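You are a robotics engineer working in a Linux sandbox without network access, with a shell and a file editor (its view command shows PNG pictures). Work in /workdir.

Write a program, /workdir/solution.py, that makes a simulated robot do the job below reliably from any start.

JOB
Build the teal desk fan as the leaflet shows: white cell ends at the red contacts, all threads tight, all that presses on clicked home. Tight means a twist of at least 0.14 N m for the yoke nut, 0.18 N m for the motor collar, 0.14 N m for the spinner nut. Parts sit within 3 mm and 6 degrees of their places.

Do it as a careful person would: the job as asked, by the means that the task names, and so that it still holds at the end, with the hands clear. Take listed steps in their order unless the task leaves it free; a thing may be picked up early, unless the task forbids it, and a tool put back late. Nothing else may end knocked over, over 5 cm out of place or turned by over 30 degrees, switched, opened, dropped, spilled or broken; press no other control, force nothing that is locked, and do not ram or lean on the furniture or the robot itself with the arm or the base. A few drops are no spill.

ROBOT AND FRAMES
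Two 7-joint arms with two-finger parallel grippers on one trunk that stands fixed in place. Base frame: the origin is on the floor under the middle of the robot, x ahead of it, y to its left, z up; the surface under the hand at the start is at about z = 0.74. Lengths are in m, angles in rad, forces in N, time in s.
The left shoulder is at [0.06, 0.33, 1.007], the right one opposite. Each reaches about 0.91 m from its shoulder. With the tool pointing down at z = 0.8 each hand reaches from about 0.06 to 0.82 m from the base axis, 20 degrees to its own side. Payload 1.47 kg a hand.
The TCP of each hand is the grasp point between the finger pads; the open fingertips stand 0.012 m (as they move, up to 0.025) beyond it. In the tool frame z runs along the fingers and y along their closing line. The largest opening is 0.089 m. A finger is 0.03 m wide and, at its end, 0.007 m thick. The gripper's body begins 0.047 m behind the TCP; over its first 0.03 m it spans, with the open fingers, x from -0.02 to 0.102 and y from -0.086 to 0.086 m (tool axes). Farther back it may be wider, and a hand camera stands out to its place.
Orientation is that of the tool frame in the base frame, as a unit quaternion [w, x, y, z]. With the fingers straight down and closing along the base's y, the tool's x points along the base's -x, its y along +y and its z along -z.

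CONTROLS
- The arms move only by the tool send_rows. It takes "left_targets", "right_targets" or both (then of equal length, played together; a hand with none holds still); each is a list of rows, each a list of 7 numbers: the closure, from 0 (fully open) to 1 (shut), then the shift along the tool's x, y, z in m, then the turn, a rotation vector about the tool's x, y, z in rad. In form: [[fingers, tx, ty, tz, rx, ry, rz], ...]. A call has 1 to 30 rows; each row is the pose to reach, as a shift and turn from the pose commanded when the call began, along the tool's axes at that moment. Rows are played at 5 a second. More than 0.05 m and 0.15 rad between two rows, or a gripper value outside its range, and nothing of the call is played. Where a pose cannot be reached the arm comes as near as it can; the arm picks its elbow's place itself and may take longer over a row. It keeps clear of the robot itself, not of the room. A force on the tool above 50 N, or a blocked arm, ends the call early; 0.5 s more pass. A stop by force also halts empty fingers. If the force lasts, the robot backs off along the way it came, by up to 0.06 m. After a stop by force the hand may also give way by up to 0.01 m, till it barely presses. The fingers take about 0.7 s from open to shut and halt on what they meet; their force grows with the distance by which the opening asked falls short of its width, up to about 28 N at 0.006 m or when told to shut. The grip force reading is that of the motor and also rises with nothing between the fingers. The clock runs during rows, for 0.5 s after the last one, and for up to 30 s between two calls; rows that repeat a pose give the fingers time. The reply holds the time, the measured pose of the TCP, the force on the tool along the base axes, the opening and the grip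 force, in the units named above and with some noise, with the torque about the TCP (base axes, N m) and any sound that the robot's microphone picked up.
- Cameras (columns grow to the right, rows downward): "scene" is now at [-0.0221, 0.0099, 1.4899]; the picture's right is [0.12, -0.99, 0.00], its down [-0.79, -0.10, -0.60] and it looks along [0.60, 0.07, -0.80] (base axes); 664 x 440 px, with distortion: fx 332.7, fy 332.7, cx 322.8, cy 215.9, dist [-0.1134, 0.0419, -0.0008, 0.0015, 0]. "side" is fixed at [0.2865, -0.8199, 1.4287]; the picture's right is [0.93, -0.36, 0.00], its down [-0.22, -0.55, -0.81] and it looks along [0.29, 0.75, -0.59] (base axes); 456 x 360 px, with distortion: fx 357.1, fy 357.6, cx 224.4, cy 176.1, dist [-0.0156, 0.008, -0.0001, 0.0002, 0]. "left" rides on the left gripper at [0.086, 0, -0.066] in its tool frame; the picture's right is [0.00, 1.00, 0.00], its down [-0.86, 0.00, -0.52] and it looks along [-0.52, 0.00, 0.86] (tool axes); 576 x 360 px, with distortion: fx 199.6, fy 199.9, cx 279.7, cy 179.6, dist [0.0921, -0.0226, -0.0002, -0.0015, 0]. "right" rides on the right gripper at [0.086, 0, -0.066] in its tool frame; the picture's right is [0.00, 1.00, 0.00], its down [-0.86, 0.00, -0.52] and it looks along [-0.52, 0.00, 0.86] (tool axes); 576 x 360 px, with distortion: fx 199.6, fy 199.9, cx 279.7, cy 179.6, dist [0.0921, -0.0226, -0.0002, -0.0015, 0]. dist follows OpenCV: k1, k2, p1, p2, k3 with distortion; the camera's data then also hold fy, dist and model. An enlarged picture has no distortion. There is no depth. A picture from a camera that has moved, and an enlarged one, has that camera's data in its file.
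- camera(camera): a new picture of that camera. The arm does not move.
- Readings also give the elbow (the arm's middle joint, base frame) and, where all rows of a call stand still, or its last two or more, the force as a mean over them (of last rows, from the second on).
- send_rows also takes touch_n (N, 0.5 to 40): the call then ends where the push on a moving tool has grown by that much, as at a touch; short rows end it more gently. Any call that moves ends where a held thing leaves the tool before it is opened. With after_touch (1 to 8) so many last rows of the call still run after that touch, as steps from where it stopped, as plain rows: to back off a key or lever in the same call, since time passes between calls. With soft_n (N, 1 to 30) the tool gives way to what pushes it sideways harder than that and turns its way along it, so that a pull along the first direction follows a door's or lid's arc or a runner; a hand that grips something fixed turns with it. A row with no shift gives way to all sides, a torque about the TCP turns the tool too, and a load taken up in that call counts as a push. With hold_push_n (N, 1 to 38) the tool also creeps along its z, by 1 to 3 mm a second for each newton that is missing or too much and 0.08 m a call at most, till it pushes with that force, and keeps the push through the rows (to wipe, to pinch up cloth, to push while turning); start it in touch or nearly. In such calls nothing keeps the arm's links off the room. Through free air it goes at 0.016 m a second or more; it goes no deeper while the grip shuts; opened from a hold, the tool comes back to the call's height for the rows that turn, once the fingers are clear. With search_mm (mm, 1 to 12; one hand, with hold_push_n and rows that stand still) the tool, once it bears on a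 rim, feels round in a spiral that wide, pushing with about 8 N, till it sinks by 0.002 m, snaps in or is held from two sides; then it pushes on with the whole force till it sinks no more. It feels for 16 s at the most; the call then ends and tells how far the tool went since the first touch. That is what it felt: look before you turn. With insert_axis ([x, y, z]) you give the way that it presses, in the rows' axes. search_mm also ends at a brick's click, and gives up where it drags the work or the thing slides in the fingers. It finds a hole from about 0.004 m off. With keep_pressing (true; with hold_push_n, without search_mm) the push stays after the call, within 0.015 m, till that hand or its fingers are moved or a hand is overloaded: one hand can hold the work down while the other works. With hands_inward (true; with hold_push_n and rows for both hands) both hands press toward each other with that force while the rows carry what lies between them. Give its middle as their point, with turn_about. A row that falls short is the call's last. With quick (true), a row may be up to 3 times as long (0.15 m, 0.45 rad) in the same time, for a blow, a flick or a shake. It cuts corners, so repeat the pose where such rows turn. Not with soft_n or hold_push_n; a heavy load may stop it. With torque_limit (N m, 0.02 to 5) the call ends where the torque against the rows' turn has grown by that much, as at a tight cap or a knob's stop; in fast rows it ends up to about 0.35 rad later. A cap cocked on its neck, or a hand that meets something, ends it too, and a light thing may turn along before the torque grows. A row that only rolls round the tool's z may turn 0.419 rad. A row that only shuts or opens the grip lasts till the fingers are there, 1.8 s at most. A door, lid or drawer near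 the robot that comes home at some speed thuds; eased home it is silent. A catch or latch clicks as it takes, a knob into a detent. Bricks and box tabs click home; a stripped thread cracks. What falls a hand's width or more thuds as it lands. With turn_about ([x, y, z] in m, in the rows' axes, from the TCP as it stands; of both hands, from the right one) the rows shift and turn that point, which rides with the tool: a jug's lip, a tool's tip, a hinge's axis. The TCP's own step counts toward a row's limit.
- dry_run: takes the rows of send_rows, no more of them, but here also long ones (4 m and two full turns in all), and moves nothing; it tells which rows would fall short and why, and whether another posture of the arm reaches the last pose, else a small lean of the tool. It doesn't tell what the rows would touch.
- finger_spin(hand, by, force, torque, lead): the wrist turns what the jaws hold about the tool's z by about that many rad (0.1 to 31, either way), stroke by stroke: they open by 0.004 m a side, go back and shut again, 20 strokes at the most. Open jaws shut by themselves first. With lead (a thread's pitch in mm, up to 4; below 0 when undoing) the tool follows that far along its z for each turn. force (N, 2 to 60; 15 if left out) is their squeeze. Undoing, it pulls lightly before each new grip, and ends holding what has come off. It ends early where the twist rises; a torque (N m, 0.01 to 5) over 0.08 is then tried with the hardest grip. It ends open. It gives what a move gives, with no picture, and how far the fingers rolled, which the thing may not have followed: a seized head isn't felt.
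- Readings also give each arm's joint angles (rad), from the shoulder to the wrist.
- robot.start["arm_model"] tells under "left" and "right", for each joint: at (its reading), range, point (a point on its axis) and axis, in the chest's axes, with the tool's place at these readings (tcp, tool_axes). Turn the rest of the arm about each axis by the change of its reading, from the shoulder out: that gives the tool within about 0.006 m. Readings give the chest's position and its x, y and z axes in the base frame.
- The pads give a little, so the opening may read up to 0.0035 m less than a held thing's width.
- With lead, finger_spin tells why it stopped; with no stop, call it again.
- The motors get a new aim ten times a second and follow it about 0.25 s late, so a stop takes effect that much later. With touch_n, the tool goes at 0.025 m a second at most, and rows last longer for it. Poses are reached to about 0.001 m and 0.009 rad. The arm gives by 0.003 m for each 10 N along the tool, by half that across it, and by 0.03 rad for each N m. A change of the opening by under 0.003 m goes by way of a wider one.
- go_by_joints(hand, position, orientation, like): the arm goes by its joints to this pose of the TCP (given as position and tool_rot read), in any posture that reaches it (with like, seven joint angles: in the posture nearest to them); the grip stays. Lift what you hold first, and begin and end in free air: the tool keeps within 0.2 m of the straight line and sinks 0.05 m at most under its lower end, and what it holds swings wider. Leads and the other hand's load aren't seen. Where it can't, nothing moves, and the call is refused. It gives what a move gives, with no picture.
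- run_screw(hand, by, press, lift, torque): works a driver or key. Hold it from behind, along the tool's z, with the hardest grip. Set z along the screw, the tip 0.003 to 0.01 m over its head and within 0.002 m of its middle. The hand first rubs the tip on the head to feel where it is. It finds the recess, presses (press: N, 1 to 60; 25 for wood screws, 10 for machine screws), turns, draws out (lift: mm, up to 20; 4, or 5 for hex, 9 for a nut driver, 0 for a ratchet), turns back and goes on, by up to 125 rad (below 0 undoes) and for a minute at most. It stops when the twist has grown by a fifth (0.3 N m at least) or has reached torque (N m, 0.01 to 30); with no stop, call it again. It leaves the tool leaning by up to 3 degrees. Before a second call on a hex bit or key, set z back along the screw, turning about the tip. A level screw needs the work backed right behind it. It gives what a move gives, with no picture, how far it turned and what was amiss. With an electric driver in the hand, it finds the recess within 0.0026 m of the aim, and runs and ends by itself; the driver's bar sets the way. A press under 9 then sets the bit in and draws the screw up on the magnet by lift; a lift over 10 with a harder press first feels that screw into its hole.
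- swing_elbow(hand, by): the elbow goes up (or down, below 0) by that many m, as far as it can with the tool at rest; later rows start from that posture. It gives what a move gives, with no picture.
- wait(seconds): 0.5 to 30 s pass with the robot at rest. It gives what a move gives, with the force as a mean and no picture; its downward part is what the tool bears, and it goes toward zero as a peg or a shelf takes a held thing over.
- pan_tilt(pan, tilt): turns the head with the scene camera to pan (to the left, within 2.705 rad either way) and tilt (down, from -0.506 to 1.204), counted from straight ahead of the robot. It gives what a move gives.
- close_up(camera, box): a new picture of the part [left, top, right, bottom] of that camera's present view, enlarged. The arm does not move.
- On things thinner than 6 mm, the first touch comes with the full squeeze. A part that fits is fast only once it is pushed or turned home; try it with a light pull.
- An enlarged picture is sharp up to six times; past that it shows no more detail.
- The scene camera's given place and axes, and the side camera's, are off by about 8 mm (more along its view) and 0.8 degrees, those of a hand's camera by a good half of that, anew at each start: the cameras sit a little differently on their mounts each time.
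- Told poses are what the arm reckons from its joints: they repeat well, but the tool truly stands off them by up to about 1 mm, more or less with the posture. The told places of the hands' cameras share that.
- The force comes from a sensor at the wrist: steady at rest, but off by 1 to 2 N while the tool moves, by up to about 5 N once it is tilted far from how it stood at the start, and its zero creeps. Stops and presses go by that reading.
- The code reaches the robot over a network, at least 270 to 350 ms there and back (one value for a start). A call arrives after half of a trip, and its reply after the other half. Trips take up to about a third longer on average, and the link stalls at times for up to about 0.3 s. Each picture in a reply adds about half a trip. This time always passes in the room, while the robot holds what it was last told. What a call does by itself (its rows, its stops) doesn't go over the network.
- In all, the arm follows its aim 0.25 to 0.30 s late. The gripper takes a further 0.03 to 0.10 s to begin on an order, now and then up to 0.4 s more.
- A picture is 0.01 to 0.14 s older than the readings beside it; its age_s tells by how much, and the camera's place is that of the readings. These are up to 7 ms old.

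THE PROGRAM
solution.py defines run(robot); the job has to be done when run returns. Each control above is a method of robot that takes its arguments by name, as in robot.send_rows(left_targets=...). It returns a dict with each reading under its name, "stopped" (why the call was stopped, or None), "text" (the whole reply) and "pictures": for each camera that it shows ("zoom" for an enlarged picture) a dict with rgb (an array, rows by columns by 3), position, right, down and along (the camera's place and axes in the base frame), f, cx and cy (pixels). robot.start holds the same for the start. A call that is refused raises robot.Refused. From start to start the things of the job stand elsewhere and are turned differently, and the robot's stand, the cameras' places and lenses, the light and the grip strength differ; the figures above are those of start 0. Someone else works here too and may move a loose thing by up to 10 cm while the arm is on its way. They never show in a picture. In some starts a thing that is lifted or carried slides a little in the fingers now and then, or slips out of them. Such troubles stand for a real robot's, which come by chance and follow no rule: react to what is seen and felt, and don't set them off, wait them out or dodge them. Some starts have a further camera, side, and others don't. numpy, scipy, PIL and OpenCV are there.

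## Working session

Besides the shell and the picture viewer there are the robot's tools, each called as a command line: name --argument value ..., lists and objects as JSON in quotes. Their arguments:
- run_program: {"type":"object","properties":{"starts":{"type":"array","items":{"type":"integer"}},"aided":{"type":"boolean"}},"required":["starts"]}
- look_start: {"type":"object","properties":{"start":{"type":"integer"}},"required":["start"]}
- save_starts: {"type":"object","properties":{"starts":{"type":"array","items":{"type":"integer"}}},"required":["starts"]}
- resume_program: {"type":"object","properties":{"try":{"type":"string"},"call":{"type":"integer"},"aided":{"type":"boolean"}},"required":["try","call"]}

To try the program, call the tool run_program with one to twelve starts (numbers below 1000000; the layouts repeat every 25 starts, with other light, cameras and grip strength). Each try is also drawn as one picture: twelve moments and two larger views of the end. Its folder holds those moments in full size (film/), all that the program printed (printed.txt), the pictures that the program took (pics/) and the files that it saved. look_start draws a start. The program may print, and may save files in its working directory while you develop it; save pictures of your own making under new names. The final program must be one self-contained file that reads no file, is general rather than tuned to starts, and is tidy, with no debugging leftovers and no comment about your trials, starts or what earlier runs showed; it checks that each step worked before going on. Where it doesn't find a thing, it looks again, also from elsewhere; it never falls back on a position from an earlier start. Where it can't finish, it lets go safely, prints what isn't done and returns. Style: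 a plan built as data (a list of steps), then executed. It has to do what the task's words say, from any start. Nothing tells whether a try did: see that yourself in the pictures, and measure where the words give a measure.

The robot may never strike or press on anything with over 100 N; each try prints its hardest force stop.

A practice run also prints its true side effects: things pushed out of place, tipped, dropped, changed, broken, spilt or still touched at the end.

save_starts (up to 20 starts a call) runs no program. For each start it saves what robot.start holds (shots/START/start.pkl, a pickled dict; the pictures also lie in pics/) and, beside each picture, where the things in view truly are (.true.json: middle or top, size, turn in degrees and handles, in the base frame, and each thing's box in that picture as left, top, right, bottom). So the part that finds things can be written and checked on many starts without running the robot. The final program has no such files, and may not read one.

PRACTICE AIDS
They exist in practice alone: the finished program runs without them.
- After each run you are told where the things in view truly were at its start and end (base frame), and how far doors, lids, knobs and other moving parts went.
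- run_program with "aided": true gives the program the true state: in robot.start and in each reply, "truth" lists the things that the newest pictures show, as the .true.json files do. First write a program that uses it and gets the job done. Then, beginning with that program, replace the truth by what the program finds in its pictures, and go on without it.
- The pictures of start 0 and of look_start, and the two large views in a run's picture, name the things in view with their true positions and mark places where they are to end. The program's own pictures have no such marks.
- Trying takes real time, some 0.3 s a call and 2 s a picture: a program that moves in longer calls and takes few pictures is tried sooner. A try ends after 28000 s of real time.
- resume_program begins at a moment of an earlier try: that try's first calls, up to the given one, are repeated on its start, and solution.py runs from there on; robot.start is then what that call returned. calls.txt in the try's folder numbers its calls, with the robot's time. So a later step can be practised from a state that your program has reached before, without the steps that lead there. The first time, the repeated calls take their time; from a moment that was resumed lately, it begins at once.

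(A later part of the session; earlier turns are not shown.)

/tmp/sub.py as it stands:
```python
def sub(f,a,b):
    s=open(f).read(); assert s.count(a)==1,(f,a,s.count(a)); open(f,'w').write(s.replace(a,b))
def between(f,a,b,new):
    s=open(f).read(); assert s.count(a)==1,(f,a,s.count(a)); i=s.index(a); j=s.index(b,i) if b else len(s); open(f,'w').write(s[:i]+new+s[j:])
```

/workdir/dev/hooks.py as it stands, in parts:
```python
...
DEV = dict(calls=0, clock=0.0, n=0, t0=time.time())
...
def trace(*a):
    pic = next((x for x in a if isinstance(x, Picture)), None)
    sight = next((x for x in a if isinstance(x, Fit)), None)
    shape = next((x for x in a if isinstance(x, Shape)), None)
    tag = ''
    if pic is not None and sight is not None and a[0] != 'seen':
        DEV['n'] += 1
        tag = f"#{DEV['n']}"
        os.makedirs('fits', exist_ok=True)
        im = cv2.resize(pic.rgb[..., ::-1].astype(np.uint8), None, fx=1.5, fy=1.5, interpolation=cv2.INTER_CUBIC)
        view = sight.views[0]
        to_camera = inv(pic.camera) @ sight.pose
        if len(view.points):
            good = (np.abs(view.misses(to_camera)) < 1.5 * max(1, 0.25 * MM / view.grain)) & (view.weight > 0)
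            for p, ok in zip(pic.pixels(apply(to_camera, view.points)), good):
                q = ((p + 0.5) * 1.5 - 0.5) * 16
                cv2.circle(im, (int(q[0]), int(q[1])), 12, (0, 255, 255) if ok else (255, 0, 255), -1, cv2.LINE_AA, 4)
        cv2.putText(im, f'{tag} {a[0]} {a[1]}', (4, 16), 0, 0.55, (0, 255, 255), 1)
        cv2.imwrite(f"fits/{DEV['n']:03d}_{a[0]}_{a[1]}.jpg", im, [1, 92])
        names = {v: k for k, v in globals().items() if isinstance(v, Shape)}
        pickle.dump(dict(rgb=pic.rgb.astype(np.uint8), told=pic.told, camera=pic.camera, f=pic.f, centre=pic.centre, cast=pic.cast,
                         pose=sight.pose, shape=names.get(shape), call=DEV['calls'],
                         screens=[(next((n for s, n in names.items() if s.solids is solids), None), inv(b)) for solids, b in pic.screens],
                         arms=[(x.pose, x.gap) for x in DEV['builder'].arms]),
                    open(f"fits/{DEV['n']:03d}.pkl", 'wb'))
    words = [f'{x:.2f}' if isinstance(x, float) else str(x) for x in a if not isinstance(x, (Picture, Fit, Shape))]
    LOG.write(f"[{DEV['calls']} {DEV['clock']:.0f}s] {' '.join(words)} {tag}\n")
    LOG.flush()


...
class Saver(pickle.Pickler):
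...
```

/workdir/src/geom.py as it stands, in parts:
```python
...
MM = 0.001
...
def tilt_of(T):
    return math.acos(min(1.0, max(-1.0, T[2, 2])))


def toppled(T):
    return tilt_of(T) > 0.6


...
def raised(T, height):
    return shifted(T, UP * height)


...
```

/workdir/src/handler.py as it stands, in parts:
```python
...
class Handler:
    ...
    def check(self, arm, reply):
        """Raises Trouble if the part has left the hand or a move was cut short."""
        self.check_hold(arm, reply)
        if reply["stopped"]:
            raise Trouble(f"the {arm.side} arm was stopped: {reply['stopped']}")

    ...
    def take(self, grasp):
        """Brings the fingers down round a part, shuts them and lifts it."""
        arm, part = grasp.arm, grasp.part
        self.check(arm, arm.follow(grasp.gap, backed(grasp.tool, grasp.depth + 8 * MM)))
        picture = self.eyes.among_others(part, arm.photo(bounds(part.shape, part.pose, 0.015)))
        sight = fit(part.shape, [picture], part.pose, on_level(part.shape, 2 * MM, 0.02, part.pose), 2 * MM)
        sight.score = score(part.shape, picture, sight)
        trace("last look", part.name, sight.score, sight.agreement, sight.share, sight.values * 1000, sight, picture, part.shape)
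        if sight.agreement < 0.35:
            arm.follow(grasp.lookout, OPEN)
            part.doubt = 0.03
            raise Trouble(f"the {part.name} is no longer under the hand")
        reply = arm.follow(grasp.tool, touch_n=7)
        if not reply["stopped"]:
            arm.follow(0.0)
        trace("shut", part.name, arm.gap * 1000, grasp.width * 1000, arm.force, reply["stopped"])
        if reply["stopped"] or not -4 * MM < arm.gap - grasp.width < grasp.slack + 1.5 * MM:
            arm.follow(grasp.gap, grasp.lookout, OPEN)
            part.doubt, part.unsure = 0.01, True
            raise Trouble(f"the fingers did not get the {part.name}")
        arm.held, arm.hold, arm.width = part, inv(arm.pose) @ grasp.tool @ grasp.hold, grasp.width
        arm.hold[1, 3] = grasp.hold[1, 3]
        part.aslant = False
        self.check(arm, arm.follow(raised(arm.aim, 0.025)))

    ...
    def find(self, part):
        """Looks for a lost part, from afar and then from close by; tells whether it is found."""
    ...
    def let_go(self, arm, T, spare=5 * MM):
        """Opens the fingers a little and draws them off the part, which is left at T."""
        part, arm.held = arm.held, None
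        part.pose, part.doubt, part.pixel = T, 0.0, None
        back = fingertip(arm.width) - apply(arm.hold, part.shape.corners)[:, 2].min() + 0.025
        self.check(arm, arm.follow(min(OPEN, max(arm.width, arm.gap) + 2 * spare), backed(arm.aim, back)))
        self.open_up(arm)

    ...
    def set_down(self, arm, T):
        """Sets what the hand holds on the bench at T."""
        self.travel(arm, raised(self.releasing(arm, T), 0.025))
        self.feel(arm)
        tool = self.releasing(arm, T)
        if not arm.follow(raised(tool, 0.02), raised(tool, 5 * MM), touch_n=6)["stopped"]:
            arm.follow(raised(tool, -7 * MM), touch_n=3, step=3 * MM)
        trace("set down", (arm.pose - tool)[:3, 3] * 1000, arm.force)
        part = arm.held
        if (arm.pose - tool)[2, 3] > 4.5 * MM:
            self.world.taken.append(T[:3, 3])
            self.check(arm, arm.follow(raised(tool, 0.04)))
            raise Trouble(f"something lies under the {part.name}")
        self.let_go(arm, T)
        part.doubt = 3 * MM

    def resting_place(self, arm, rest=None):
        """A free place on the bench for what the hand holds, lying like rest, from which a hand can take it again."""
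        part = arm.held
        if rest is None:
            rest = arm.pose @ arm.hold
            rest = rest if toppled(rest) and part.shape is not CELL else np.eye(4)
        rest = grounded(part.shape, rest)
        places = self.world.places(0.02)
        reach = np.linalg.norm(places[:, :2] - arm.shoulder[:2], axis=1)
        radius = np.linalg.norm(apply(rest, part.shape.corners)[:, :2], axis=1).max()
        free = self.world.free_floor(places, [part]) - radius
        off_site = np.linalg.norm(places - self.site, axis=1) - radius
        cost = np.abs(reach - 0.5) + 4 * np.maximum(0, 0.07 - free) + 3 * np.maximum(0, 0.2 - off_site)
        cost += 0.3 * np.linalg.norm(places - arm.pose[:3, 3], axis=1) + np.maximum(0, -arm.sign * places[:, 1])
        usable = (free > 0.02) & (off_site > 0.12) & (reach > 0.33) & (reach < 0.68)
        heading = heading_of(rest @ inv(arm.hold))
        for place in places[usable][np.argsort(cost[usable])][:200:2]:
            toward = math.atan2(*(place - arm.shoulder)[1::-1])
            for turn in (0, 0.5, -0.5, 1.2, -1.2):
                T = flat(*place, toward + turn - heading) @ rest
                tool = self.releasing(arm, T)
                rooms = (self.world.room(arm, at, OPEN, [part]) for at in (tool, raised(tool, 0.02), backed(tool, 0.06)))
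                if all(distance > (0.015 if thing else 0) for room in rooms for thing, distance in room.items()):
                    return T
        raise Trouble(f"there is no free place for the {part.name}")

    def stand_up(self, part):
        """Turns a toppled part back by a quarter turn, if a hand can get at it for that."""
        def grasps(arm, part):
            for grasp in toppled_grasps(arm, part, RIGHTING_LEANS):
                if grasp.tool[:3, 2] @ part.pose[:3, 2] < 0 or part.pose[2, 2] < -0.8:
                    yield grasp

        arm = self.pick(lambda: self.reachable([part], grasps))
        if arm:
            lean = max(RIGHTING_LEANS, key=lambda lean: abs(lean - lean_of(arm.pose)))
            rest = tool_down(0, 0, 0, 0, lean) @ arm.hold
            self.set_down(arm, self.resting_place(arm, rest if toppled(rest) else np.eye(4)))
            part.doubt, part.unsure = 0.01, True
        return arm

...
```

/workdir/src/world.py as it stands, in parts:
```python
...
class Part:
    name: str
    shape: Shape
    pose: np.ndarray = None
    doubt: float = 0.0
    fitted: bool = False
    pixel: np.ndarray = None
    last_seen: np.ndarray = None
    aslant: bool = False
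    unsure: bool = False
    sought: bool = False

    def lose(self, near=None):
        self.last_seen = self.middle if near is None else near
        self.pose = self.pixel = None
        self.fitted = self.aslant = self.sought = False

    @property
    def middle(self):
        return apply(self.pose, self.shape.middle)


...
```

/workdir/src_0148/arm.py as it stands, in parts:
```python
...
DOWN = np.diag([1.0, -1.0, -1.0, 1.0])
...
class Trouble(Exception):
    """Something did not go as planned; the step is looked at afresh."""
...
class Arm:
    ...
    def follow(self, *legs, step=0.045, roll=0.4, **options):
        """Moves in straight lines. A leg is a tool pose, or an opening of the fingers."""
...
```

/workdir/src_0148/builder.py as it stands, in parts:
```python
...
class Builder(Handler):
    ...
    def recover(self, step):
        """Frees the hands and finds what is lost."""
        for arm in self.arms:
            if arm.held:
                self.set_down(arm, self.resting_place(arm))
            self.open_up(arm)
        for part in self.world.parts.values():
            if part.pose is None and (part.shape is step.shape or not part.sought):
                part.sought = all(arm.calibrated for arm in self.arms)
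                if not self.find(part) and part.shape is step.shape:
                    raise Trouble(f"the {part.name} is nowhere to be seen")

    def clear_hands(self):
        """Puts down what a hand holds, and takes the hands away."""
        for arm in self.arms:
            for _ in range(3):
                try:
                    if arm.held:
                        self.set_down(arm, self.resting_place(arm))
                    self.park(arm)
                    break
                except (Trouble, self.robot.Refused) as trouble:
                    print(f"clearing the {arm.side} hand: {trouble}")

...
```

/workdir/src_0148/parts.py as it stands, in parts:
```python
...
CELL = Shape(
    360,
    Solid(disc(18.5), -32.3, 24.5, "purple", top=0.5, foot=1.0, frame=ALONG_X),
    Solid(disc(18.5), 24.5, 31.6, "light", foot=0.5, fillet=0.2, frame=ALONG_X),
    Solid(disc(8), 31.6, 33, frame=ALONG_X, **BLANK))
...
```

```bash
cd /workdir; cat src/arm.py src/picture.py
```

```text
# --------------------------------------------------------------------------
# The arms: kinematics, the hand's bulk, moves and cameras
# --------------------------------------------------------------------------

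OPEN = 0.0889
DOWN = np.diag([1.0, -1.0, -1.0, 1.0])
UPPER_ARM, FOREARM, WRIST = (0.0525, 0.293), (-0.0775, 0.3425), (-0.076, 0.2469)
STRETCH = 0.6465
ROLL_LIMIT = 2.9


class Trouble(Exception):
    """Something did not go as planned; the step is looked at afresh."""


def fingertip(gap):
    """How far the fingertips stand beyond the TCP."""
    return math.sqrt(0.055 ** 2 - (0.035465 - (OPEN - gap) / 2) ** 2) - 0.030039


def tool_down(x, y, z, yaw=0.0, lean=0.0):
    """A tool pose with the camera on the side of yaw, and the fingers leaning that way."""
    return flat(x, y, z, yaw) @ pose(rotvec=(0, -lean, 0)) @ DOWN


def heading_of(T):
    """The side on which a tool's camera is."""
    return math.atan2(T[0, 1], -T[1, 1])


def lean_of(T):
    return math.atan2(T[2, 0], -T[2, 2])


def backed(T, distance):
    return T @ pose((0, 0, -distance))


@functools.lru_cache(maxsize=None)
def hand_boxes(gap):
    """Lowest and highest corners of boxes that hold the half of the hand on the tool's +y side."""
    pad, tip = gap / 2 / MM, fingertip(gap) / MM
    fingers = [(-15.5, pad, tip - deep, 15.5, pad + thick, tip - shallow)
               for shallow, deep, thick in ((0, 6, 8), (6, 14, 11), (14, 26, 16), (26, 40, 23), (40, 75, 36))]
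    body = [(-20, 0, -80, 20, pad + 41, -47), (-40, 0, -160, 40, 60, -77),
            (60, 0, -95, 106, 26, -47), (0, 0, -160, 112, 28, -80), (-48, 0, -260, 48, 48, -150)]
    return np.array(fingers + body).reshape(-1, 2, 3) * MM


def hand_corners(T, gap):
    corners = np.array([box[pick, [0, 1, 2]] for box in hand_boxes(round(gap, 3))
                        for pick in itertools.product((0, 1), repeat=3)])
    return apply(T, np.vstack([corners, corners * [1, -1, 1]]))


def box_distance(boxes, points):
    """For each point its distance from the nearest box; below 0 inside."""
    beyond = np.maximum(boxes[:, 0] - points[:, None], points[:, None] - boxes[:, 1])
    return (np.linalg.norm(np.maximum(beyond, 0), axis=2) + np.minimum(beyond.max(2), 0)).min(1)


@functools.lru_cache(maxsize=None)
def fingers_shape(gap):
    """The fingers as the hand's camera sees them."""
    return Shape(360, *(Solid(oblong(32, (high[1] - low[1]) / MM, 0, k * (high[1] + low[1]) / 2 / MM),
                              low[2] / MM, high[2] / MM) for low, high in hand_boxes(gap)[:5] for k in BOTH))


class Camera:
    """One of the robot's cameras, with what has been learnt about how it sits."""

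    def __init__(self, robot, name):
        self.robot, self.name = robot, name
        self.lens = robot.start["pictures"][name]
        self.cast = colour_cast(self.lens["rgb"])
        self.place = Picture(self.lens).told
        self.correction = np.eye(4)
        self.size = np.array(self.lens["rgb"].shape[1::-1])

    def box(self, points):
        """The part of the present view that holds the points."""
        local = apply(inv(self.place @ self.correction), points)
        xy = np.clip(local[:, :2] / np.maximum(local[:, 2:], 0.01), -1.5, 1.5)
        square = np.sum(xy ** 2, 1, keepdims=True)
        k1, k2 = self.lens.get("dist", (0, 0))[:2]
        pixels = self.lens["f"] * xy * (1 + k1 * square + k2 * square ** 2) + [self.lens["cx"], self.lens["cy"]]
        half = np.clip(np.ptp(np.clip(pixels, 0, self.size), axis=0) / 2, self.size / 12, self.size / 2)
        middle = np.clip((np.clip(pixels, 0, self.size).min(0) + np.clip(pixels, 0, self.size).max(0)) / 2,
                         half, self.size - half)
        return [int(x) for x in (*(middle - half), *(middle + half))]

    def enlarge(self, points=None):
        box = [0, 0, *map(int, self.size)] if points is None else self.box(points)
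        return self.robot.close_up(camera=self.name, box=box)["pictures"]["zoom"]

    def photo(self, points=None):
        picture = Picture(self.enlarge(points), self.correction, self.cast)
        self.place = picture.told
        return picture


class Arm:
    """An arm that is kept with its elbow up, and what its hand holds."""

    def __init__(self, robot, side):
        self.robot, self.side = robot, side
        self.sign = 1 if side == "left" else -1
        self.shoulder = np.array([0.06, 0.33 * self.sign, 1.007])
        self.rest = tool_down(0.27, 0.33 * self.sign, 1.22)
        self.camera = Camera(robot, side)
        self.mount, self.sounds = np.eye(4), []
        place = self.camera.place
        self.note(robot.start)
        self.mount = inv(self.pose) @ place
        self.aim, self.closure = self.pose, 0.0
        self.calibrated = False
        self.held, self.hold, self.width = None, None, 0.0
        self.free_force, self.free_torque = self.force, self.torque

    def tare(self):
        """Notes what the wrist reads in free air, and starts to listen afresh."""
        self.free_force, self.free_torque, self.sounds = self.force, self.torque, []

    @property
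    def push(self):
        """How hard the tool presses down."""
        return self.force[2] - self.free_force[2]

    @property
    def twist(self):
        """How hard the tool twists clockwise, seen from above."""
        return self.torque[2] - self.free_torque[2]

    @property
    def clicked(self):
        return self.sounds[-1:] == ["snap"]

    @property
    def eased(self):
        """The aim that takes the push off the tool."""
        return raised(self.aim, (self.pose - self.aim)[2, 3])

    def solve(self, T):
        """The joint angles for a tool pose, or None if it is out of comfortable reach."""
        upper, fore = math.hypot(*UPPER_ARM), math.hypot(*FOREARM)
        z, tcp = T[:3, 2], T[:3, 3] - self.shoulder
        front = np.cross(z, np.cross(UP, tcp))
        forward = front = front / norm(front)
        for _ in range(12):
            wrist = tcp - WRIST[1] * z + WRIST[0] * forward
            span = min(norm(wrist), STRETCH)
            if not 0.16 < norm(wrist) < STRETCH + 0.03 or norm(wrist[:2]) < 0.07:
                return None
            azimuth, lean = math.atan2(wrist[1], wrist[0]), math.atan2(norm(wrist[:2]), wrist[2])
            q2 = lean - math.acos((upper ** 2 + span ** 2 - fore ** 2) / (2 * upper * span)) - math.atan2(*UPPER_ARM)
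            q24 = lean + math.acos((fore ** 2 + span ** 2 - upper ** 2) / (2 * fore * span)) - math.atan2(*FOREARM)
            along = np.array([math.cos(azimuth) * math.sin(q24), math.sin(azimuth) * math.sin(q24), math.cos(q24)])
            before, forward = forward, along - (along @ z) * z + 1e-3 * math.copysign(1, along @ front) * front
            forward = forward / math.copysign(norm(forward), forward @ front)
            if norm(forward - before) < 2e-3:
                break
        else:
            return None
        hinge, across = np.cross(forward, z), np.array([-math.sin(azimuth), math.cos(azimuth), 0])
        q5 = math.atan2(np.cross(across, hinge) @ along, across @ hinge)
        q6 = math.atan2(along @ forward, along @ z)
        q7 = math.atan2(-T[:3, 1] @ forward, T[:3, 0] @ forward)
        if span == STRETCH or abs(q7) > ROLL_LIMIT or q24 - q2 > 3.1 or q6 < -1.5 or abs(q2) > 1.9:
            return None
        return np.array([azimuth, q2, 0, q24 - q2, q5, q6, q7]) * [-self.sign, 1, 1, 1, -self.sign, 1, -self.sign]

    def links(self, joints):
        """The tool pose for joint angles, and the places of the elbow and the wrist."""
        rolls = [flat(yaw=-self.sign * angle) for angle in joints[::2]]
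        bends = [pose(rotvec=(0, angle, 0)) for angle in joints[1::2]]
        upper, fore, hand = (pose((ahead, 0, up)) for ahead, up in (UPPER_ARM, FOREARM, WRIST))
        elbow = pose(self.shoulder) @ rolls[0] @ bends[0] @ rolls[1] @ upper
        wrist = elbow @ bends[1] @ fore
        return wrist @ rolls[2] @ bends[2] @ hand @ rolls[3] @ flat(yaw=math.pi), elbow[:3, 3], wrist[:3, 3]

    def note(self, reply):
        w, *xyz = reply[self.side + "_tool_rot"]
        self.pose = pose(reply[self.side + "_position"], Rotation.from_quat([*xyz, w]).as_rotvec())
        self.camera.place = self.pose @ self.mount
        self.gap = reply[self.side + "_finger_gap"]
        self.force = np.array(reply[self.side + "_wrist_force"])
        self.torque = np.array(reply[self.side + "_wrist_torque"])
        self.joints = np.array(reply[self.side + "_joint angles"])
        for line in reply.get("text", "").splitlines():
            if line.startswith("heard"):
                self.sounds += re.findall("snap|pop|crack", line)
        return reply

    def follow(self, *legs, step=0.045, roll=0.4, **options):
        """Moves in straight lines. A leg is a tool pose, or an opening of the fingers."""
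        rows, last = [], np.zeros(6)
        for leg in legs:
            if np.isscalar(leg):
                self.closure = float(np.clip(1 - leg / OPEN, 0, 1))
                rows.append([self.closure, *last])
                continue
            goal = twist(inv(self.aim) @ leg)
            turn = roll if norm((goal - last)[:5]) < 1e-6 else min(roll, 0.14)
            count = math.ceil(max(norm((goal - last)[:3]) / step, norm((goal - last)[3:]) / turn, 1) - 1e-6)
            rows += [[self.closure, *(last + (goal - last) * (k + 1) / count)] for k in range(count)]
            last = goal
        rows = np.array(rows, float)
        reply = self.note(self.robot.send_rows(**{self.side + "_targets": rows.tolist()}, **options))
        reached = twist(inv(self.aim) @ self.pose)
        if reply["stopped"]:
            way = np.linspace(np.vstack([np.zeros(6), rows[:-1, 1:]]), rows[:, 1:], 50).reshape(-1, 6)
            last = way[np.argmin(np.linalg.norm((way - reached) * (1, 1, 1, 0.05, 0.05, 0.05), axis=1))]
        self.aim = self.aim @ nudge(last)
        return reply

    def swing(self, T):
        """Goes to a tool pose by the joints, or in rows along the same way where the robot declines that."""
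        x, y, z, w = Rotation.from_matrix(T[:3, :3]).as_quat()
        joints = self.solve(T)
        try:
            reply = self.note(self.robot.go_by_joints(
                hand=self.side, position=T[:3, 3].tolist(), orientation=[float(v) for v in (w, x, y, z)],
                like=joints.tolist()))
        except self.robot.Refused:
            trace("REFUSED", self.joints, joints)
            way = np.linspace(self.joints, joints, int(np.abs(joints - self.joints).max() / 0.3) + 2)
            for stop in [self.links(q)[0] for q in way[1:-1]] + [T]:
                reply = self.follow(stop)
                if reply["stopped"]:
                    break
            return reply
        self.aim = self.pose if reply["stopped"] else T
        return reply

    def photo(self, points=None):
        picture = self.camera.photo(points)
        self.pose = picture.told @ inv(self.mount)
        picture.screen(fingers_shape(round(self.gap + 2 * MM, 3)), self.pose)
        return picture


# --------------------------------------------------------------------------
# Pictures, and fitting shapes to their edges
# --------------------------------------------------------------------------

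class Picture:
    """An enlarged picture (which has no distortion) with its camera."""

    def __init__(self, data, correction=np.eye(4), cast=0.0):
        self.rgb = np.asarray(data["rgb"], np.float32)
        self.smooth = cv2.GaussianBlur(self.rgb, (0, 0), 1.0)
        axes = np.array([data["right"], data["down"], data["along"]], float).T
        self.told = pose(data["position"], Rotation.from_matrix(axes).as_rotvec())
        self.camera = self.told @ correction
        self.cast = cast
        self.f, self.centre = float(data["f"]), np.array([data["cx"], data["cy"]], float)
        self.size = np.array(self.rgb.shape[1::-1])
        self.screens = []
        self.taken = np.zeros(self.rgb.shape[:2], np.uint8)
        self.clues, self.cluttered = {}, False

    def view(self, cluttered=False):
        """A copy in which more things can be noted. In a cluttered one, what is sought may lie on them."""
        view = copy.copy(self)
        view.screens, view.taken, view.clues, view.cluttered = list(self.screens), self.taken.copy(), {}, cluttered
        return view

    def pixels(self, points):
        """Pixels of points given in the camera's frame."""
        return self.f * points[..., :2] / np.maximum(points[..., 2:], 1e-3) + self.centre

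    def project(self, points):
        return self.pixels(apply(inv(self.camera), points))

    def shows(self, pixels, margin=0.0):
        return np.all((pixels >= margin) & (pixels <= self.size - 1 - margin), -1)

    def grain(self, point):
        """The size of a pixel at that point."""
        return float(apply(inv(self.camera), point)[2]) / self.f

    def screen(self, shape, T):
        """Notes a known thing, which hides what lies behind it and is nothing else."""
        self.screens.append((shape.solids, inv(T)))
        for solid in shape.solids:
            corners = apply(inv(self.camera) @ T, solid.corners)
            if corners[:, 2].min() > 5 * MM:
                cv2.fillConvexPoly(self.taken, cv2.convexHull(np.rint(self.pixels(corners)).astype(np.int32)), 1)

    def screened(self, points):
        hidden = np.zeros(len(points), bool)
        for solids, back in self.screens:
            doubt = ~hidden & (sample(self.taken, self.project(points)[None])[0] > 0 if len(points) else False)
            hidden[doubt] = hidden_by(solids, apply(back, points[doubt]), apply(back, self.camera[:3, 3]))
        return hidden


def sample(image, pixels):
    places = pixels.astype(np.float32)
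    return cv2.remap(image, places[..., 0], places[..., 1], cv2.INTER_LINEAR, borderMode=cv2.BORDER_REPLICATE)


def mosaic(tiles):
    """Joins enlarged pictures of one camera into one."""
    f = min(tile["f"] for tile in tiles)
    boxes = [(np.array([[0, 0], tile["rgb"].shape[1::-1]]) - [tile["cx"], tile["cy"]]) * f / tile["f"] for tile in tiles]
    low = np.min([box[0] for box in boxes], 0)
    size = tuple(int(x) for x in np.max([box[1] for box in boxes], 0) - low)
    total = np.zeros((size[1], size[0], 4), np.float32)
    for tile, box in zip(tiles, boxes):
        rows, columns = (np.minimum(np.arange(n), np.arange(n)[::-1]) for n in tile["rgb"].shape[:2])
        share = np.outer(np.minimum(rows, 20) + 0.01, np.minimum(columns, 20) + 0.01)[..., None]
        layer = np.concatenate([tile["rgb"] * share, share], 2).astype(np.float32)
        total += cv2.warpAffine(layer, np.c_[np.eye(2) * f / tile["f"], box[0] - low], size)
    return dict(tiles[0], rgb=total[..., :3] / np.maximum(total[..., 3:], 1e-9), f=f, cx=-low[0], cy=-low[1])


class EdgeView:
    """The edges of a shape that one picture should show, and where it does show them."""

    STEP = 0.5
    NOISE = 2.0

    def __init__(self, shape, picture, to_camera):
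        self.picture = picture
        self.grain = max(float(apply(to_camera, shape.middle)[2]), 0.03) / picture.f
        points, ways, out, trust = seen_edges(shape.solids, inv(to_camera)[:3, 3], max(4 * self.grain, 0.5 * MM))
        seen = picture.shows(picture.pixels(apply(to_camera, points)), 4)
        seen[seen] = ~picture.screened(apply(picture.camera @ to_camera, points[seen] + 0.3 * MM * out[seen]))
        self.points, self.ways, self.trust = points[seen], ways[seen], trust[seen]
        self.share = float(self.trust.sum() / max(trust.sum(), 1e-6))

    def steepness(self, to_camera, count):
        """How fast the colour changes across each edge, at count steps to either side."""
        self.at = self.picture.pixels(apply(to_camera, self.points))
        way = self.picture.pixels(apply(to_camera, self.points + 1e-4 * self.ways)) - self.at
        way /= np.linalg.norm(way, axis=1, keepdims=True) + 1e-12
        self.normals, self.found = way[:, ::-1] * [1, -1], self.at
        if not len(way):
            return np.zeros((0, 2 * count + 1))
        across = self.at[:, None] + np.arange(-count - 1, count + 2)[:, None] * self.STEP * self.normals[:, None]
        profile = sum(sample(self.picture.smooth, across + k * way[:, None]) for k in (-3, -1.5, 0, 1.5, 3)) / 5
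        return np.linalg.norm(profile[:, 2:] - profile[:, :-2], axis=2) / (2 * self.STEP)

    def match(self, to_camera, reach):
        """Looks across each edge, up to reach pixels, for the step in colour that belongs to it."""
        count = int(reach / self.STEP) + 1
        slope, offsets = self.steepness(to_camera, count + 1), np.arange(-count, count + 1) * self.STEP
        left, middle, right = slope[:, :-2], slope[:, 1:-1], slope[:, 2:]
        worth = np.where((middle >= left) & (middle > right) & (middle > self.NOISE), np.sqrt(middle), 0)
        best = np.argmax(worth * np.exp(-1.5 * (offsets / reach) ** 2), 1)
        a, b, c, worth = (x[np.arange(len(best)), best] for x in (left, middle, right, worth))
        offset = offsets[best] + self.STEP * np.clip(0.5 * (a - c) / np.minimum(a - 2 * b + c, -1e-6), -1, 1)
        self.found = self.at + offset[:, None] * self.normals
        self.weight = self.trust * ramp(worth ** 2, self.NOISE, 4 * self.NOISE)

    def misses(self, to_camera):
        return np.sum((self.picture.pixels(apply(to_camera, self.points)) - self.found) * self.normals, 1)

    def support(self, to_camera):
        """How much of the edges the picture shows where they should be."""
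        near = np.exp(-0.5 * (self.misses(to_camera) / max(1.0, 0.25 * MM / self.grain)) ** 2)
        return float(np.sum(np.minimum(2 * self.weight, self.trust) * near))


@dataclass
class Fit:
    values: np.ndarray
    doubt: np.ndarray
    agreement: float
    share: float
    views: list
    pose: np.ndarray = None
    score: float = 0.0


def adjust(shape, pictures, placing, spread, reach, start=0.0):
    """Finds the values for which placing(values), the shape's pose in each camera, fits the pictures."""
    free = np.flatnonzero(spread)
    values, stiffness = np.zeros(len(spread)) + start, 1 / np.array(spread, float)[free] ** 2
    for k, fraction in enumerate((1, 0.8, 0.6, 0.45, 0.3, 0.2, 0, 0)):
        places = placing(values)
        if k in (0, 4):
            views = [EdgeView(shape, picture, place) for picture, place in zip(pictures, places)]
        moved = [placing(values + 1e-6 * np.eye(len(spread))[j]) for j in free]
        normal, pull = np.diag(stiffness), values[free] * stiffness
        for i, view in enumerate(views):
            span = max(2.0, max(fraction * reach, 0.35 * MM) / view.grain)
            view.match(places[i], span)
            miss = view.misses(places[i])
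            slopes = np.array([view.misses(other[i]) - miss for other in moved]).T / 1e-6
            weight = 0.3 * view.weight / (miss ** 2 + (span / 3) ** 2)
            normal, pull = normal + slopes.T @ (slopes * weight[:, None]), pull + slopes.T @ (weight * miss)
        values[free] -= np.linalg.solve(normal, pull)
    doubt = np.zeros(len(spread))
    doubt[free] = np.sqrt(np.diag(np.linalg.inv(normal)))
    support = sum(view.support(place) for view, place in zip(views, placing(values)))
    agreement = support / max(sum(view.trust.sum() for view in views), 1e-6)
    return Fit(values, doubt, float(agreement), max(view.share for view in views), views)


def fit(shape, pictures, T, spread, reach, frame=None, start=0.0):
    """Fits a pose, which may shift and turn by about spread along the axes of frame."""
    frame = pose(apply(T, shape.middle)) if frame is None else frame
    rest, cameras = inv(frame) @ T, [inv(picture.camera) @ frame for picture in pictures]
    result = adjust(shape, pictures, lambda x: [camera @ nudge(x) @ rest for camera in cameras], spread, reach, start)
    result.pose = frame @ nudge(result.values) @ rest
    return result


TRIALS = np.vstack([np.zeros(6), qmc.Halton(6, seed=0).random(4000) * 2 - 1])


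def fit_widely(shape, picture, T, spread, frame=None):
    """Tries poses all over three times the spread, and fits the best of them."""
    frame = pose(apply(T, shape.middle)) if frame is None else frame
    rest, camera = inv(frame) @ T, inv(picture.camera) @ frame
    view = EdgeView(shape, picture, camera @ rest)
    sizes = np.array(spread) * (1, 1, 1, *[shape.radius] * 3)
    trials = 3 * TRIALS[:, np.argsort(np.argsort(-sizes))] * spread
    count = int(3 * norm(sizes) / view.grain / view.STEP) + 1
    steep = np.sqrt(np.minimum(view.steepness(camera @ rest, count), 12 * view.NOISE))
    steep = maximum_filter1d(steep, 1 + 2 * int(0.2 * MM / view.grain / view.STEP), axis=1)
    slopes = np.array([view.misses(camera @ nudge(1e-6 * step) @ rest) for step in np.eye(6)]) / 1e-6
    moves = trials @ slopes / view.STEP
    merits = steep[np.arange(len(steep)), np.clip(np.rint(moves).astype(int) + count, 0, 2 * count)] @ view.trust
    best = fit(shape, [picture], T, spread, 1.5 * MM, frame)
    for _ in range(4):
        k = np.argmax(merits)
        other = fit(shape, [picture], T, spread, MM, frame, trials[k])
        best = other if other.agreement > best.agreement + 0.02 else best
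        merits[np.linalg.norm((trials - trials[k]) * (1, 1, 1, *[shape.radius] * 3), axis=1) < 1.5 * MM] = 0
    return best


def on_level(shape, shift=20 * MM, turn=0.3, T=np.eye(4)):
    """The spread of a thing that rests on a level surface."""
    return (shift, shift, 0, 0, 0, turn if shape.period or abs(T[2, 2]) < 0.9 else 0)
```

```bash
cd /workdir; cat src/shape.py; cat dev/tsurvey.py; cat dev/ck.py; cat dev/x_reach.py; cat dev/sub.py
```

```text
# --------------------------------------------------------------------------
# Shapes: outlines (mm) drawn up between two heights
# --------------------------------------------------------------------------

def oblong(width, depth, x=0.0, y=0.0, corner=0.0):
    signs = ((1, 1), (-1, 1), (-1, -1), (1, -1))
    if not corner:
        return np.array(signs) * [width / 2, depth / 2] + [x, y]
    arcs = []
    for k, sign in enumerate(signs):
        angles = np.radians(90 * k + np.linspace(0, 90, 5))
        middle = np.array(sign) * [width / 2 - corner, depth / 2 - corner] + [x, y]
        arcs.append(middle + corner * np.c_[np.cos(angles), np.sin(angles)])
    return np.vstack(arcs)


def disc(diameter, x=0.0, y=0.0, flats=None):
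    """A circle, or with flats one that is cut to that width along x."""
    if flats is None:
        angles = np.linspace(0, 2 * math.pi, 48 if diameter > 35 else 24, endpoint=False)
    else:
        start = math.acos(flats / diameter)
        half = np.linspace(start, math.pi - start, 10)
        angles = np.r_[half, half + math.pi]
    return diameter / 2 * np.c_[np.cos(angles), np.sin(angles)] + [x, y]


class Solid:
    """An outline, perhaps with holes, between two heights.

    top, side and foot say how far these edges can be trusted in a picture; fillet is their radius.
    Faces that mirror their surroundings show their colour only where they look upward.
    """

    def __init__(self, outline, low, high, colour=None, holes=(), top=1.0, side=1.0, foot=0.3,
                 fillet=0.0, mirror=False, frame=np.eye(4)):
        self.loops = [outline * MM] + [hole[::-1] * MM for hole in holes]
        self.low, self.high, self.fillet = low * MM, high * MM, fillet * MM
        self.colour, self.mirror = colour, mirror
        self.trust = (top, side, foot)
        self.frame = frame
        self.starts = np.vstack(self.loops)
        self.spans = np.vstack([np.roll(loop, -1, 0) - loop for loop in self.loops])
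        self.lengths = np.linalg.norm(self.spans, axis=1)
        self.outward = self.spans[:, ::-1] * [1, -1] / self.lengths[:, None]
        counts = np.cumsum([0] + [len(loop) for loop in self.loops])
        self.before = np.concatenate([np.roll(np.arange(a, b), 1) for a, b in zip(counts, counts[1:])])
        self.corners = apply(frame, [(*xy, z) for xy in self.loops[0] for z in (self.low, self.high)])
        self.centred = np.ptp(np.linalg.norm(self.corners[:, :2], axis=1)) < 1e-6 and len(outline) > 20

    def around(self, spacing):
        """Evenly spaced places on the outline, and the stretch that each lies on."""
        ends = np.cumsum(self.lengths)
        count = max(4, int(ends[-1] / spacing))
        along = (np.arange(count) + 0.5) * ends[-1] / count
        k = np.searchsorted(ends, along)
        return self.starts[k] + self.spans[k] * (1 - (ends[k] - along) / self.lengths[k])[:, None], k

    def heights(self, spacing):
        count = max(1, int((self.high - self.low) / spacing))
        return self.low + (np.arange(count) + 0.5) * (self.high - self.low) / count

    def inside(self, spacing):
        """Evenly spaced places within the outline."""
        low, high = self.starts.min(0), self.starts.max(0)
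        counts = np.maximum(2, (high - low) // spacing).astype(int)
        xy = low + (np.mgrid[:counts[0], :counts[1]].reshape(2, -1).T + 0.5) * (high - low) / counts
        above = np.c_[xy, np.full(len(xy), self.high + MM)]
        return xy[self.hides(apply(self.frame, above), apply(self.frame, [1e-3, 2e-3, -1e3]))]

    def skin(self, spacing):
        """Points on the faces, with their normals and whether they lie on a flank."""
        (xy, k), inner = self.around(spacing), self.inside(spacing)
        rows = [np.c_[xy, np.full(len(k), z), self.outward[k], np.tile([0, 1], (len(k), 1))]
                for z in self.heights(spacing)]
        rows += [np.c_[inner, np.tile([z, 0, 0, way, 0], (len(inner), 1))]
                 for z, way in ((self.low, -1), (self.high, 1))]
        rows = np.vstack(rows)
        return apply(self.frame, rows[:, :3]), rows[:, 3:6] @ self.frame[:3, :3].T, rows[:, 6] > 0

    def cloud(self, spacing):
        """Points that stand for the solid when clearances are worked out."""
        xy = np.vstack([self.around(spacing)[0], self.starts[self.lengths > spacing]])
        rims = [np.c_[xy, np.full(len(xy), z)] for z in (self.low, self.high)]
        return np.vstack([apply(self.frame, np.vstack(rims)), self.skin(2 * spacing)[0]])

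    def edges(self, eye, spacing):
        """Points, directions, outward directions and trust of the edges that face the eye."""
        eye = apply(inv(self.frame), eye)
        facing = np.sum((eye[:2] - self.starts) * self.outward, 1) > 0
        xy, k = self.around(spacing)
        ways = np.c_[self.spans[k] / self.lengths[k, None], np.zeros(len(k))]
        rows = []
        for z, sign, trust in ((self.high, 1, self.trust[0]), (self.low, -1, self.trust[2])):
            seen = facing[k] | ((eye[2] - z) * sign > 0)
            rows.append(np.c_[xy, np.full(len(k), z), ways, self.outward[k], np.tile([sign, trust], (len(k), 1))][seen])
        sharp = np.sum(self.outward * self.outward[self.before], 1) < 0.8
        for j in np.flatnonzero((facing != facing[self.before]) | (sharp & facing)):
            out = self.outward[j] + self.outward[self.before[j]]
            rows.append(np.array([[*self.starts[j], z, 0, 0, 1, *out, 0, self.trust[1]] for z in self.heights(spacing)]))
        rows = np.vstack(rows)
        rows = rows[rows[:, 9] > 0]
        turn = self.frame[:3, :3].T
        return apply(self.frame, rows[:, :3]), rows[:, 3:6] @ turn, rows[:, 6:9] @ turn, rows[:, 9]

    def hides(self, points, eye):
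        """Whether this solid stands between each point and the eye."""
        back = inv(self.frame)
        points, eye = apply(back, points), apply(back, eye)
        rays = eye - points
        gap = self.starts[None] - points[:, None, :2]
        with np.errstate(divide="ignore", invalid="ignore"):
            cross = rays[:, :1] * self.spans[:, 1] - rays[:, 1:2] * self.spans[:, 0]
            t = (gap[..., 0] * self.spans[:, 1] - gap[..., 1] * self.spans[:, 0]) / cross
            s = (gap[..., 0] * rays[:, 1:2] - gap[..., 1] * rays[:, :1]) / cross
            meets = (s >= 0) & (s < 1)
            z = points[:, 2:] + t * rays[:, 2:]
            hidden = np.any(meets & (t > 0) & (t < 1) & (z > self.low) & (z < self.high), 1)
            for level in (self.low, self.high):
                at = (level - points[:, 2]) / rays[:, 2]
                hidden |= (at > 0) & (at < 1) & (np.sum(meets & (t > at[:, None]), 1) % 2 == 1)
        return hidden


class Sheet(Solid):
    """A thin, nearly flat face with the given corners."""

    def __init__(self, corners, colour, trust):
        middle = corners.mean(0)
        frame = pose(middle * MM)
        frame[:3, :3] = Rotation.align_vectors([np.cross(corners, np.roll(corners, -1, 0)).sum(0)], [UP])[0].as_matrix()
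        level = apply(inv(frame), corners * MM)
        super().__init__(level[:, :2] / MM, -0.1, 0, colour, top=trust, side=0, foot=0, frame=frame)
        self.rim = np.vstack([corners, corners[:1]]) * MM

    def edges(self, eye, spacing):
        xy, k = self.around(spacing)
        ways = np.diff(self.rim, axis=0)[k]
        points = self.rim[k] + ways * (np.linalg.norm(xy - self.starts[k], axis=1) / self.lengths[k])[:, None]
        out = np.c_[self.outward[k], np.zeros(len(k))] @ self.frame[:3, :3].T
        return points, ways / np.linalg.norm(ways, axis=1, keepdims=True), 10 * out, np.full(len(k), self.trust[0])


def hidden_by(solids, points, eye):
    hidden = np.zeros(len(points), bool)
    for solid in solids:
        if not hidden.all():
            hidden[~hidden] = solid.hides(points[~hidden], eye)
    return hidden


def seen_edges(solids, eye, spacing):
    """The edges that an eye sees, each moved to where its fillet shows it."""
    edges = [solid.edges(eye, spacing) for solid in solids]
    fillets = np.concatenate([np.full(len(edge[0]), solid.fillet) for solid, edge in zip(solids, edges)])
    points, ways, out, trust = (np.concatenate(x) for x in zip(*edges))
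    seen = ~hidden_by(solids, points + 0.15 * MM * out, eye)
    aside = np.cross(ways, eye - points)
    aside /= np.linalg.norm(aside, axis=1, keepdims=True) + 1e-12
    lean = np.sum(aside * out, 1, keepdims=True)
    shown = np.where(np.abs(lean) > 1, aside * np.sign(lean), out / math.sqrt(2))
    points = points + (shown - out) * (fillets * (np.linalg.norm(out, axis=1) < 1.5))[:, None]
    return [x[seen] for x in (points, ways, out, trust)]


class Shape:
    """A thing made of solids. It looks the same again after a turn by period (0: after any)."""

    def __init__(self, period, *solids):
        self.period = math.radians(period)
        self.solids = solids
        self.corners = np.vstack([solid.corners for solid in solids])
        self.middle = (self.corners.min(0) + self.corners.max(0)) / 2
        self.radius = float(np.linalg.norm(self.corners - self.middle, axis=1).max())

    def cloud(self):
        return np.vstack([solid.cloud(max(3 * MM, self.radius / 25)) for solid in self.solids])

    def key(self):
        """The same shape with only those edges trusted that tell how it is turned."""
        solids = [copy.copy(solid) for solid in self.solids]
        for solid in solids:
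            if solid.centred:
                solid.trust, solid.colour = (0, 0, 0), None
        return Shape(math.degrees(self.period), *solids)
exec(open('/workdir/dev/ck.py').read())
import glob,json,time
NAMES=dict(base='desk fan base',shell='base shell',drum='fan drum',yoke='fan yoke',impeller='desk fan impeller',cell='fan cell',board='dial board',motor='fan motor',nut='yoke nut',knob='control knob',weight='steel weight',clip='pivot clip')
def loadpic(f):
    d=json.load(open(f[:-3]+'json')); d['rgb']=cv2.imread(f)[...,::-1]; return d
class Fake:
    def __init__(s,run):
        s.start=dict(pictures=dict(scene=loadpic(f'/workdir/runs/{run}/pics/000_scene.png')))
        if os.path.exists(f'/workdir/runs/{run}/V.pkl'):
            V=pickle.load(open(f'/workdir/runs/{run}/V.pkl','rb')); s.pics=[V['wide']]+list(V['zooms'])
        else: s.pics=[loadpic(f) for f in sorted(glob.glob(f'/workdir/runs/{run}/pics/*zoom.png'))[:7]]
    def pan_tilt(s,**k): pass
    def close_up(s,**k): return dict(pictures=dict(zoom=s.pics.pop(0)))
SEEN=[]
def trace(*a):
    if a[0]=='seen': SEEN.append(a[1:3])
for run in sys.argv[1:]:
    t=time.time(); SEEN.clear()
    r=Fake(run); w=World(); e=Eyes(r,w); e.find_bench()
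    if len(r.pics)!=6:
        tiles=r.pics; e.overview=lambda: Picture(mosaic(tiles),e.scene.correction,e.scene.cast)
    e.survey()
    s=int(run.split('start')[1])%25
    tr=json.load(open(f'/workdir/shots/{s}/pics/000_scene.true.json'))['things']
    errs={}
    for p in w.standing([w.leaflet]):
        c=[x for x in tr if x['name']==NAMES.get(p.name.rstrip('12'))]
        if c:
            x=min(c,key=lambda x:norm(x['centre'][:2]-p.pose[:2,3])); errs[p.name]=((p.pose[:2,3]-x['centre'][:2])*1000,math.degrees(wrap(yaw_of(p.pose)-math.radians(x['yaw']),p.shape.period or 1e-9)))
    med=np.median([v[0] for v in errs.values()],0)
    bad={k:(v[0].round(),round(v[1])) for k,v in errs.items() if norm(v[0]-med)>12 or abs(v[1])>6 and k!='impeller'}
    print(run,'missing',[p.name for p in w.parts.values() if p.pose is None],'low',[(n,round(v,2)) for n,v in sorted(SEEN,key=lambda x:x[1])[:3]],'bad',bad,round(time.time()-t),flush=True)
import sys,os,pickle
sys.path.insert(0,'/workdir/dev')
FILES=('geom','shape','parts','picture','detect','arm','world','eyes','grips','handler','builder')
os.makedirs('/tmp/ck',exist_ok=True); os.chdir('/tmp/ck')
for f in FILES: exec(compile(open(f'/workdir/src/{f}.py').read(),f'/workdir/src/{f}.py','exec'))
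exec(open('/workdir/dev/hooks.py').read().replace('__CONFIG__','{}'))
from show import mont,lab
def trace(*a): print(*[round(x,3) if isinstance(x,float) else x for x in a if not isinstance(x,(Fit,Picture,Shape))])
def load(path):
    DEV['robot']=None
    b=Builder.__new__(Builder)
    b.__dict__.update(Loader(open('/workdir/runs/'+path,'rb')).load()[0]); DEV['builder']=b
    return b
def loadfit(path):
    d=pickle.load(open('/workdir/runs/'+path,'rb'))
    t=d['told']
    p=Picture(dict(rgb=d['rgb'],position=t[:3,3],right=t[:3,0],down=t[:3,1],along=t[:3,2],f=d['f'],cx=d['centre'][0],cy=d['centre'][1]),inv(t)@d['camera'],d['cast'])
    for n,T in d['screens']:
        if n: p.screen(globals()[n],T)
        else: p.screen(fingers_shape(round(min(d['arms'],key=lambda a:norm(a[0][:3,3]-T[:3,3]))[1],3)),T)
    return p,d
def draw(im,pic,shape,T,col=(0,255,255),k=1,off=(0,0)):
    ev=EdgeView(shape,pic,inv(pic.camera)@T)
    for p in pic.project(apply(T,ev.points)):
        q=((p-off+0.5)*k-0.5)*16; cv2.circle(im,(int(q[0]),int(q[1])),10,col,-1,cv2.LINE_AA,4)


def explore(builder, step):
    global STRETCH
    builder.world.bench = flat(0.62, 0, TABLE_Z)
    arm = builder.arms[1]
    arm.swing(arm.rest)
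    STRETCH = 0.6488
    az = -0.35
    def span(T):
        return norm(arm.links(arm.solve(T))[2] - arm.shoulder)
    for head, lean in ((0, 38), (20, 40), (30, 46), (10, 53)):
        def at(r):
            return tool_down(0.06 + r * math.cos(az), -0.33 + r * math.sin(az), 0.88, az + math.radians(head), math.radians(lean))
        rs = [r for r in np.arange(0.7, 0.95, 0.0005) if arm.solve(at(r)) is not None]
        print('head', head, 'lean', lean, 'max', max(rs), len(rs))
        start = backed(at(max(rs)), 0.05)
        if arm.solve(start) is None:
            print('no start'); continue
        r = arm.swing(start)
        print(' swing', (arm.pose - start)[:3, 3] * 1000, arm.joints, arm.solve(start), r['stopped'])
        for back in (0.02, 0.012, 0.008, 0.005, 0.003, 0.001, -0.003):
            T = backed(at(max(rs)), back)
            r = arm.follow(T)
            print('  ', back, round(span(T), 4) if arm.solve(T) is not None else None, (arm.pose - T)[:3, 3] * 1000, rotvec(inv(T) @ arm.pose) * 1000, arm.joints, r['stopped'], [l for l in r['text'].splitlines() if 'short' in l or 'reach' in l])
        arm.follow(start)
        T = backed(at(max(rs)), 0.004)
        if arm.solve(T) is not None:
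            r = arm.swing(T)
            print(' swing far', (arm.pose - T)[:3, 3] * 1000, arm.joints, arm.solve(T), r['stopped'])
            arm.follow(start)
    arm.swing(arm.rest)


Builder.survey = explore
Builder.carry_out = lambda b, s: explore(b, s)
Builder.clear_hands = lambda b: None
def sub(f,a,b):
    s=open(f).read(); assert s.count(a)==1,(f,a,s.count(a)); open(f,'w').write(s.replace(a,b))
def between(f,a,b,new):
    s=open(f).read(); assert s.count(a)==1,(f,a,s.count(a)); i=s.index(a); j=s.index(b,i) if b else len(s); open(f,'w').write(s[:i]+new+s[j:])
```

```bash
cd /workdir/src; PYTHONPATH=../dev python - <<'E'
from sub import *
sub('world.py','    sought: bool = False\n','    searches: int = 0\n')
sub('world.py','        self.fitted = self.aslant = self.sought = False\n','        self.fitted = self.aslant = self.unsure = False\n        self.searches = 0\n')
between('builder.py','''        for part in self.world.parts.values():
            if part.pose is None and (part.shape''','''    def clear_hands''','''        for part in self.world.parts.values():
            needed = part.shape is step.shape
            if part.pose is None and part.searches < 1 + 2 * needed:
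                self.find(part)
                part.searches += all(arm.calibrated for arm in self.arms)
            if part.pose is None and needed:
                raise Trouble(f"the {part.name} is nowhere to be seen")

''')
sub('handler.py','''        self.let_go(arm, T)
        part.doubt = 3 * MM
''','''        self.let_go(arm, T)
        part.unsure = toppled(T) or tilt_of(T @ inv(arm.hold) @ DOWN) > 1.0
        part.doubt = 0.012 if part.unsure else 3 * MM
''') if False else None
sub('handler.py','''        self.let_go(arm, T)
        part.doubt = 3 * MM
''','''        self.let_go(arm, T)
        part.unsure |= toppled(T)
        part.doubt = 0.012 if part.unsure else 3 * MM
''')
sub('handler.py','''        part.aslant = False
        self.check(arm, arm.follow(raised(arm.aim, 0.025)))''','''        part.unsure, part.aslant = part.aslant and part.shape is not CELL or toppled(part.pose), False
        self.check(arm, arm.follow(raised(arm.aim, 0.025)))''')
sub('handler.py','''rest if toppled(rest) else np.eye(4)))
            part.doubt, part.unsure = 0.01, True
''','''rest if toppled(rest) else np.eye(4)))
''')
sub('handler.py','for turn in (0, 0.5, -0.5, 1.2, -1.2):','for turn in (0, 0.5, -0.5, 1.2, -1.2, 2.0, -2.0):')
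sub('../dev/hooks.py','''    tag = ''
''','''    tag = ''
    if a[0] == 'VIEWS':
        DEV['n'] += 1
        tag = f"#{DEV['n']}"
        os.makedirs('fits', exist_ok=True)
        for k, p in enumerate(a[-1]):
            cv2.imwrite(f"fits/{DEV['n']:03d}_views_{a[1]}_{k}.jpg", p.rgb[..., ::-1].astype(np.uint8))
        Saver(open(f"fits/{DEV['n']:03d}_views.pkl", 'wb')).dump(
            (DEV['builder'].world, a[1:4], [dict(rgb=p.rgb.astype(np.uint8), told=p.told, camera=p.camera, f=p.f, centre=p.centre, cast=p.cast,
                                                 fingers=inv(p.screens[0][1])) for p in a[-1]]))
        a = a[:-1]
''')
E
cd ../dev; python build.py && python tsurvey.py 017_start2 017_start5 017_start7 017_start4
```

```text
017_start2 missing [] low [('cell2', 0.61), ('drum', 0.73), ('weight2', 0.78)] bad {} 25
017_start5 missing [] low [('cell2', 0.7), ('rack', 0.73), ('grille', 0.76)] bad {} 12
017_start7 missing [] low [('drum', 0.63), ('motor', 0.72), ('shell', 0.73)] bad {} 14
017_start4 missing [] low [('board', 0.7), ('grille', 0.71), ('cell2', 0.72)] bad {'impeller': (array([-32.,   8.]), 32)} 10
```

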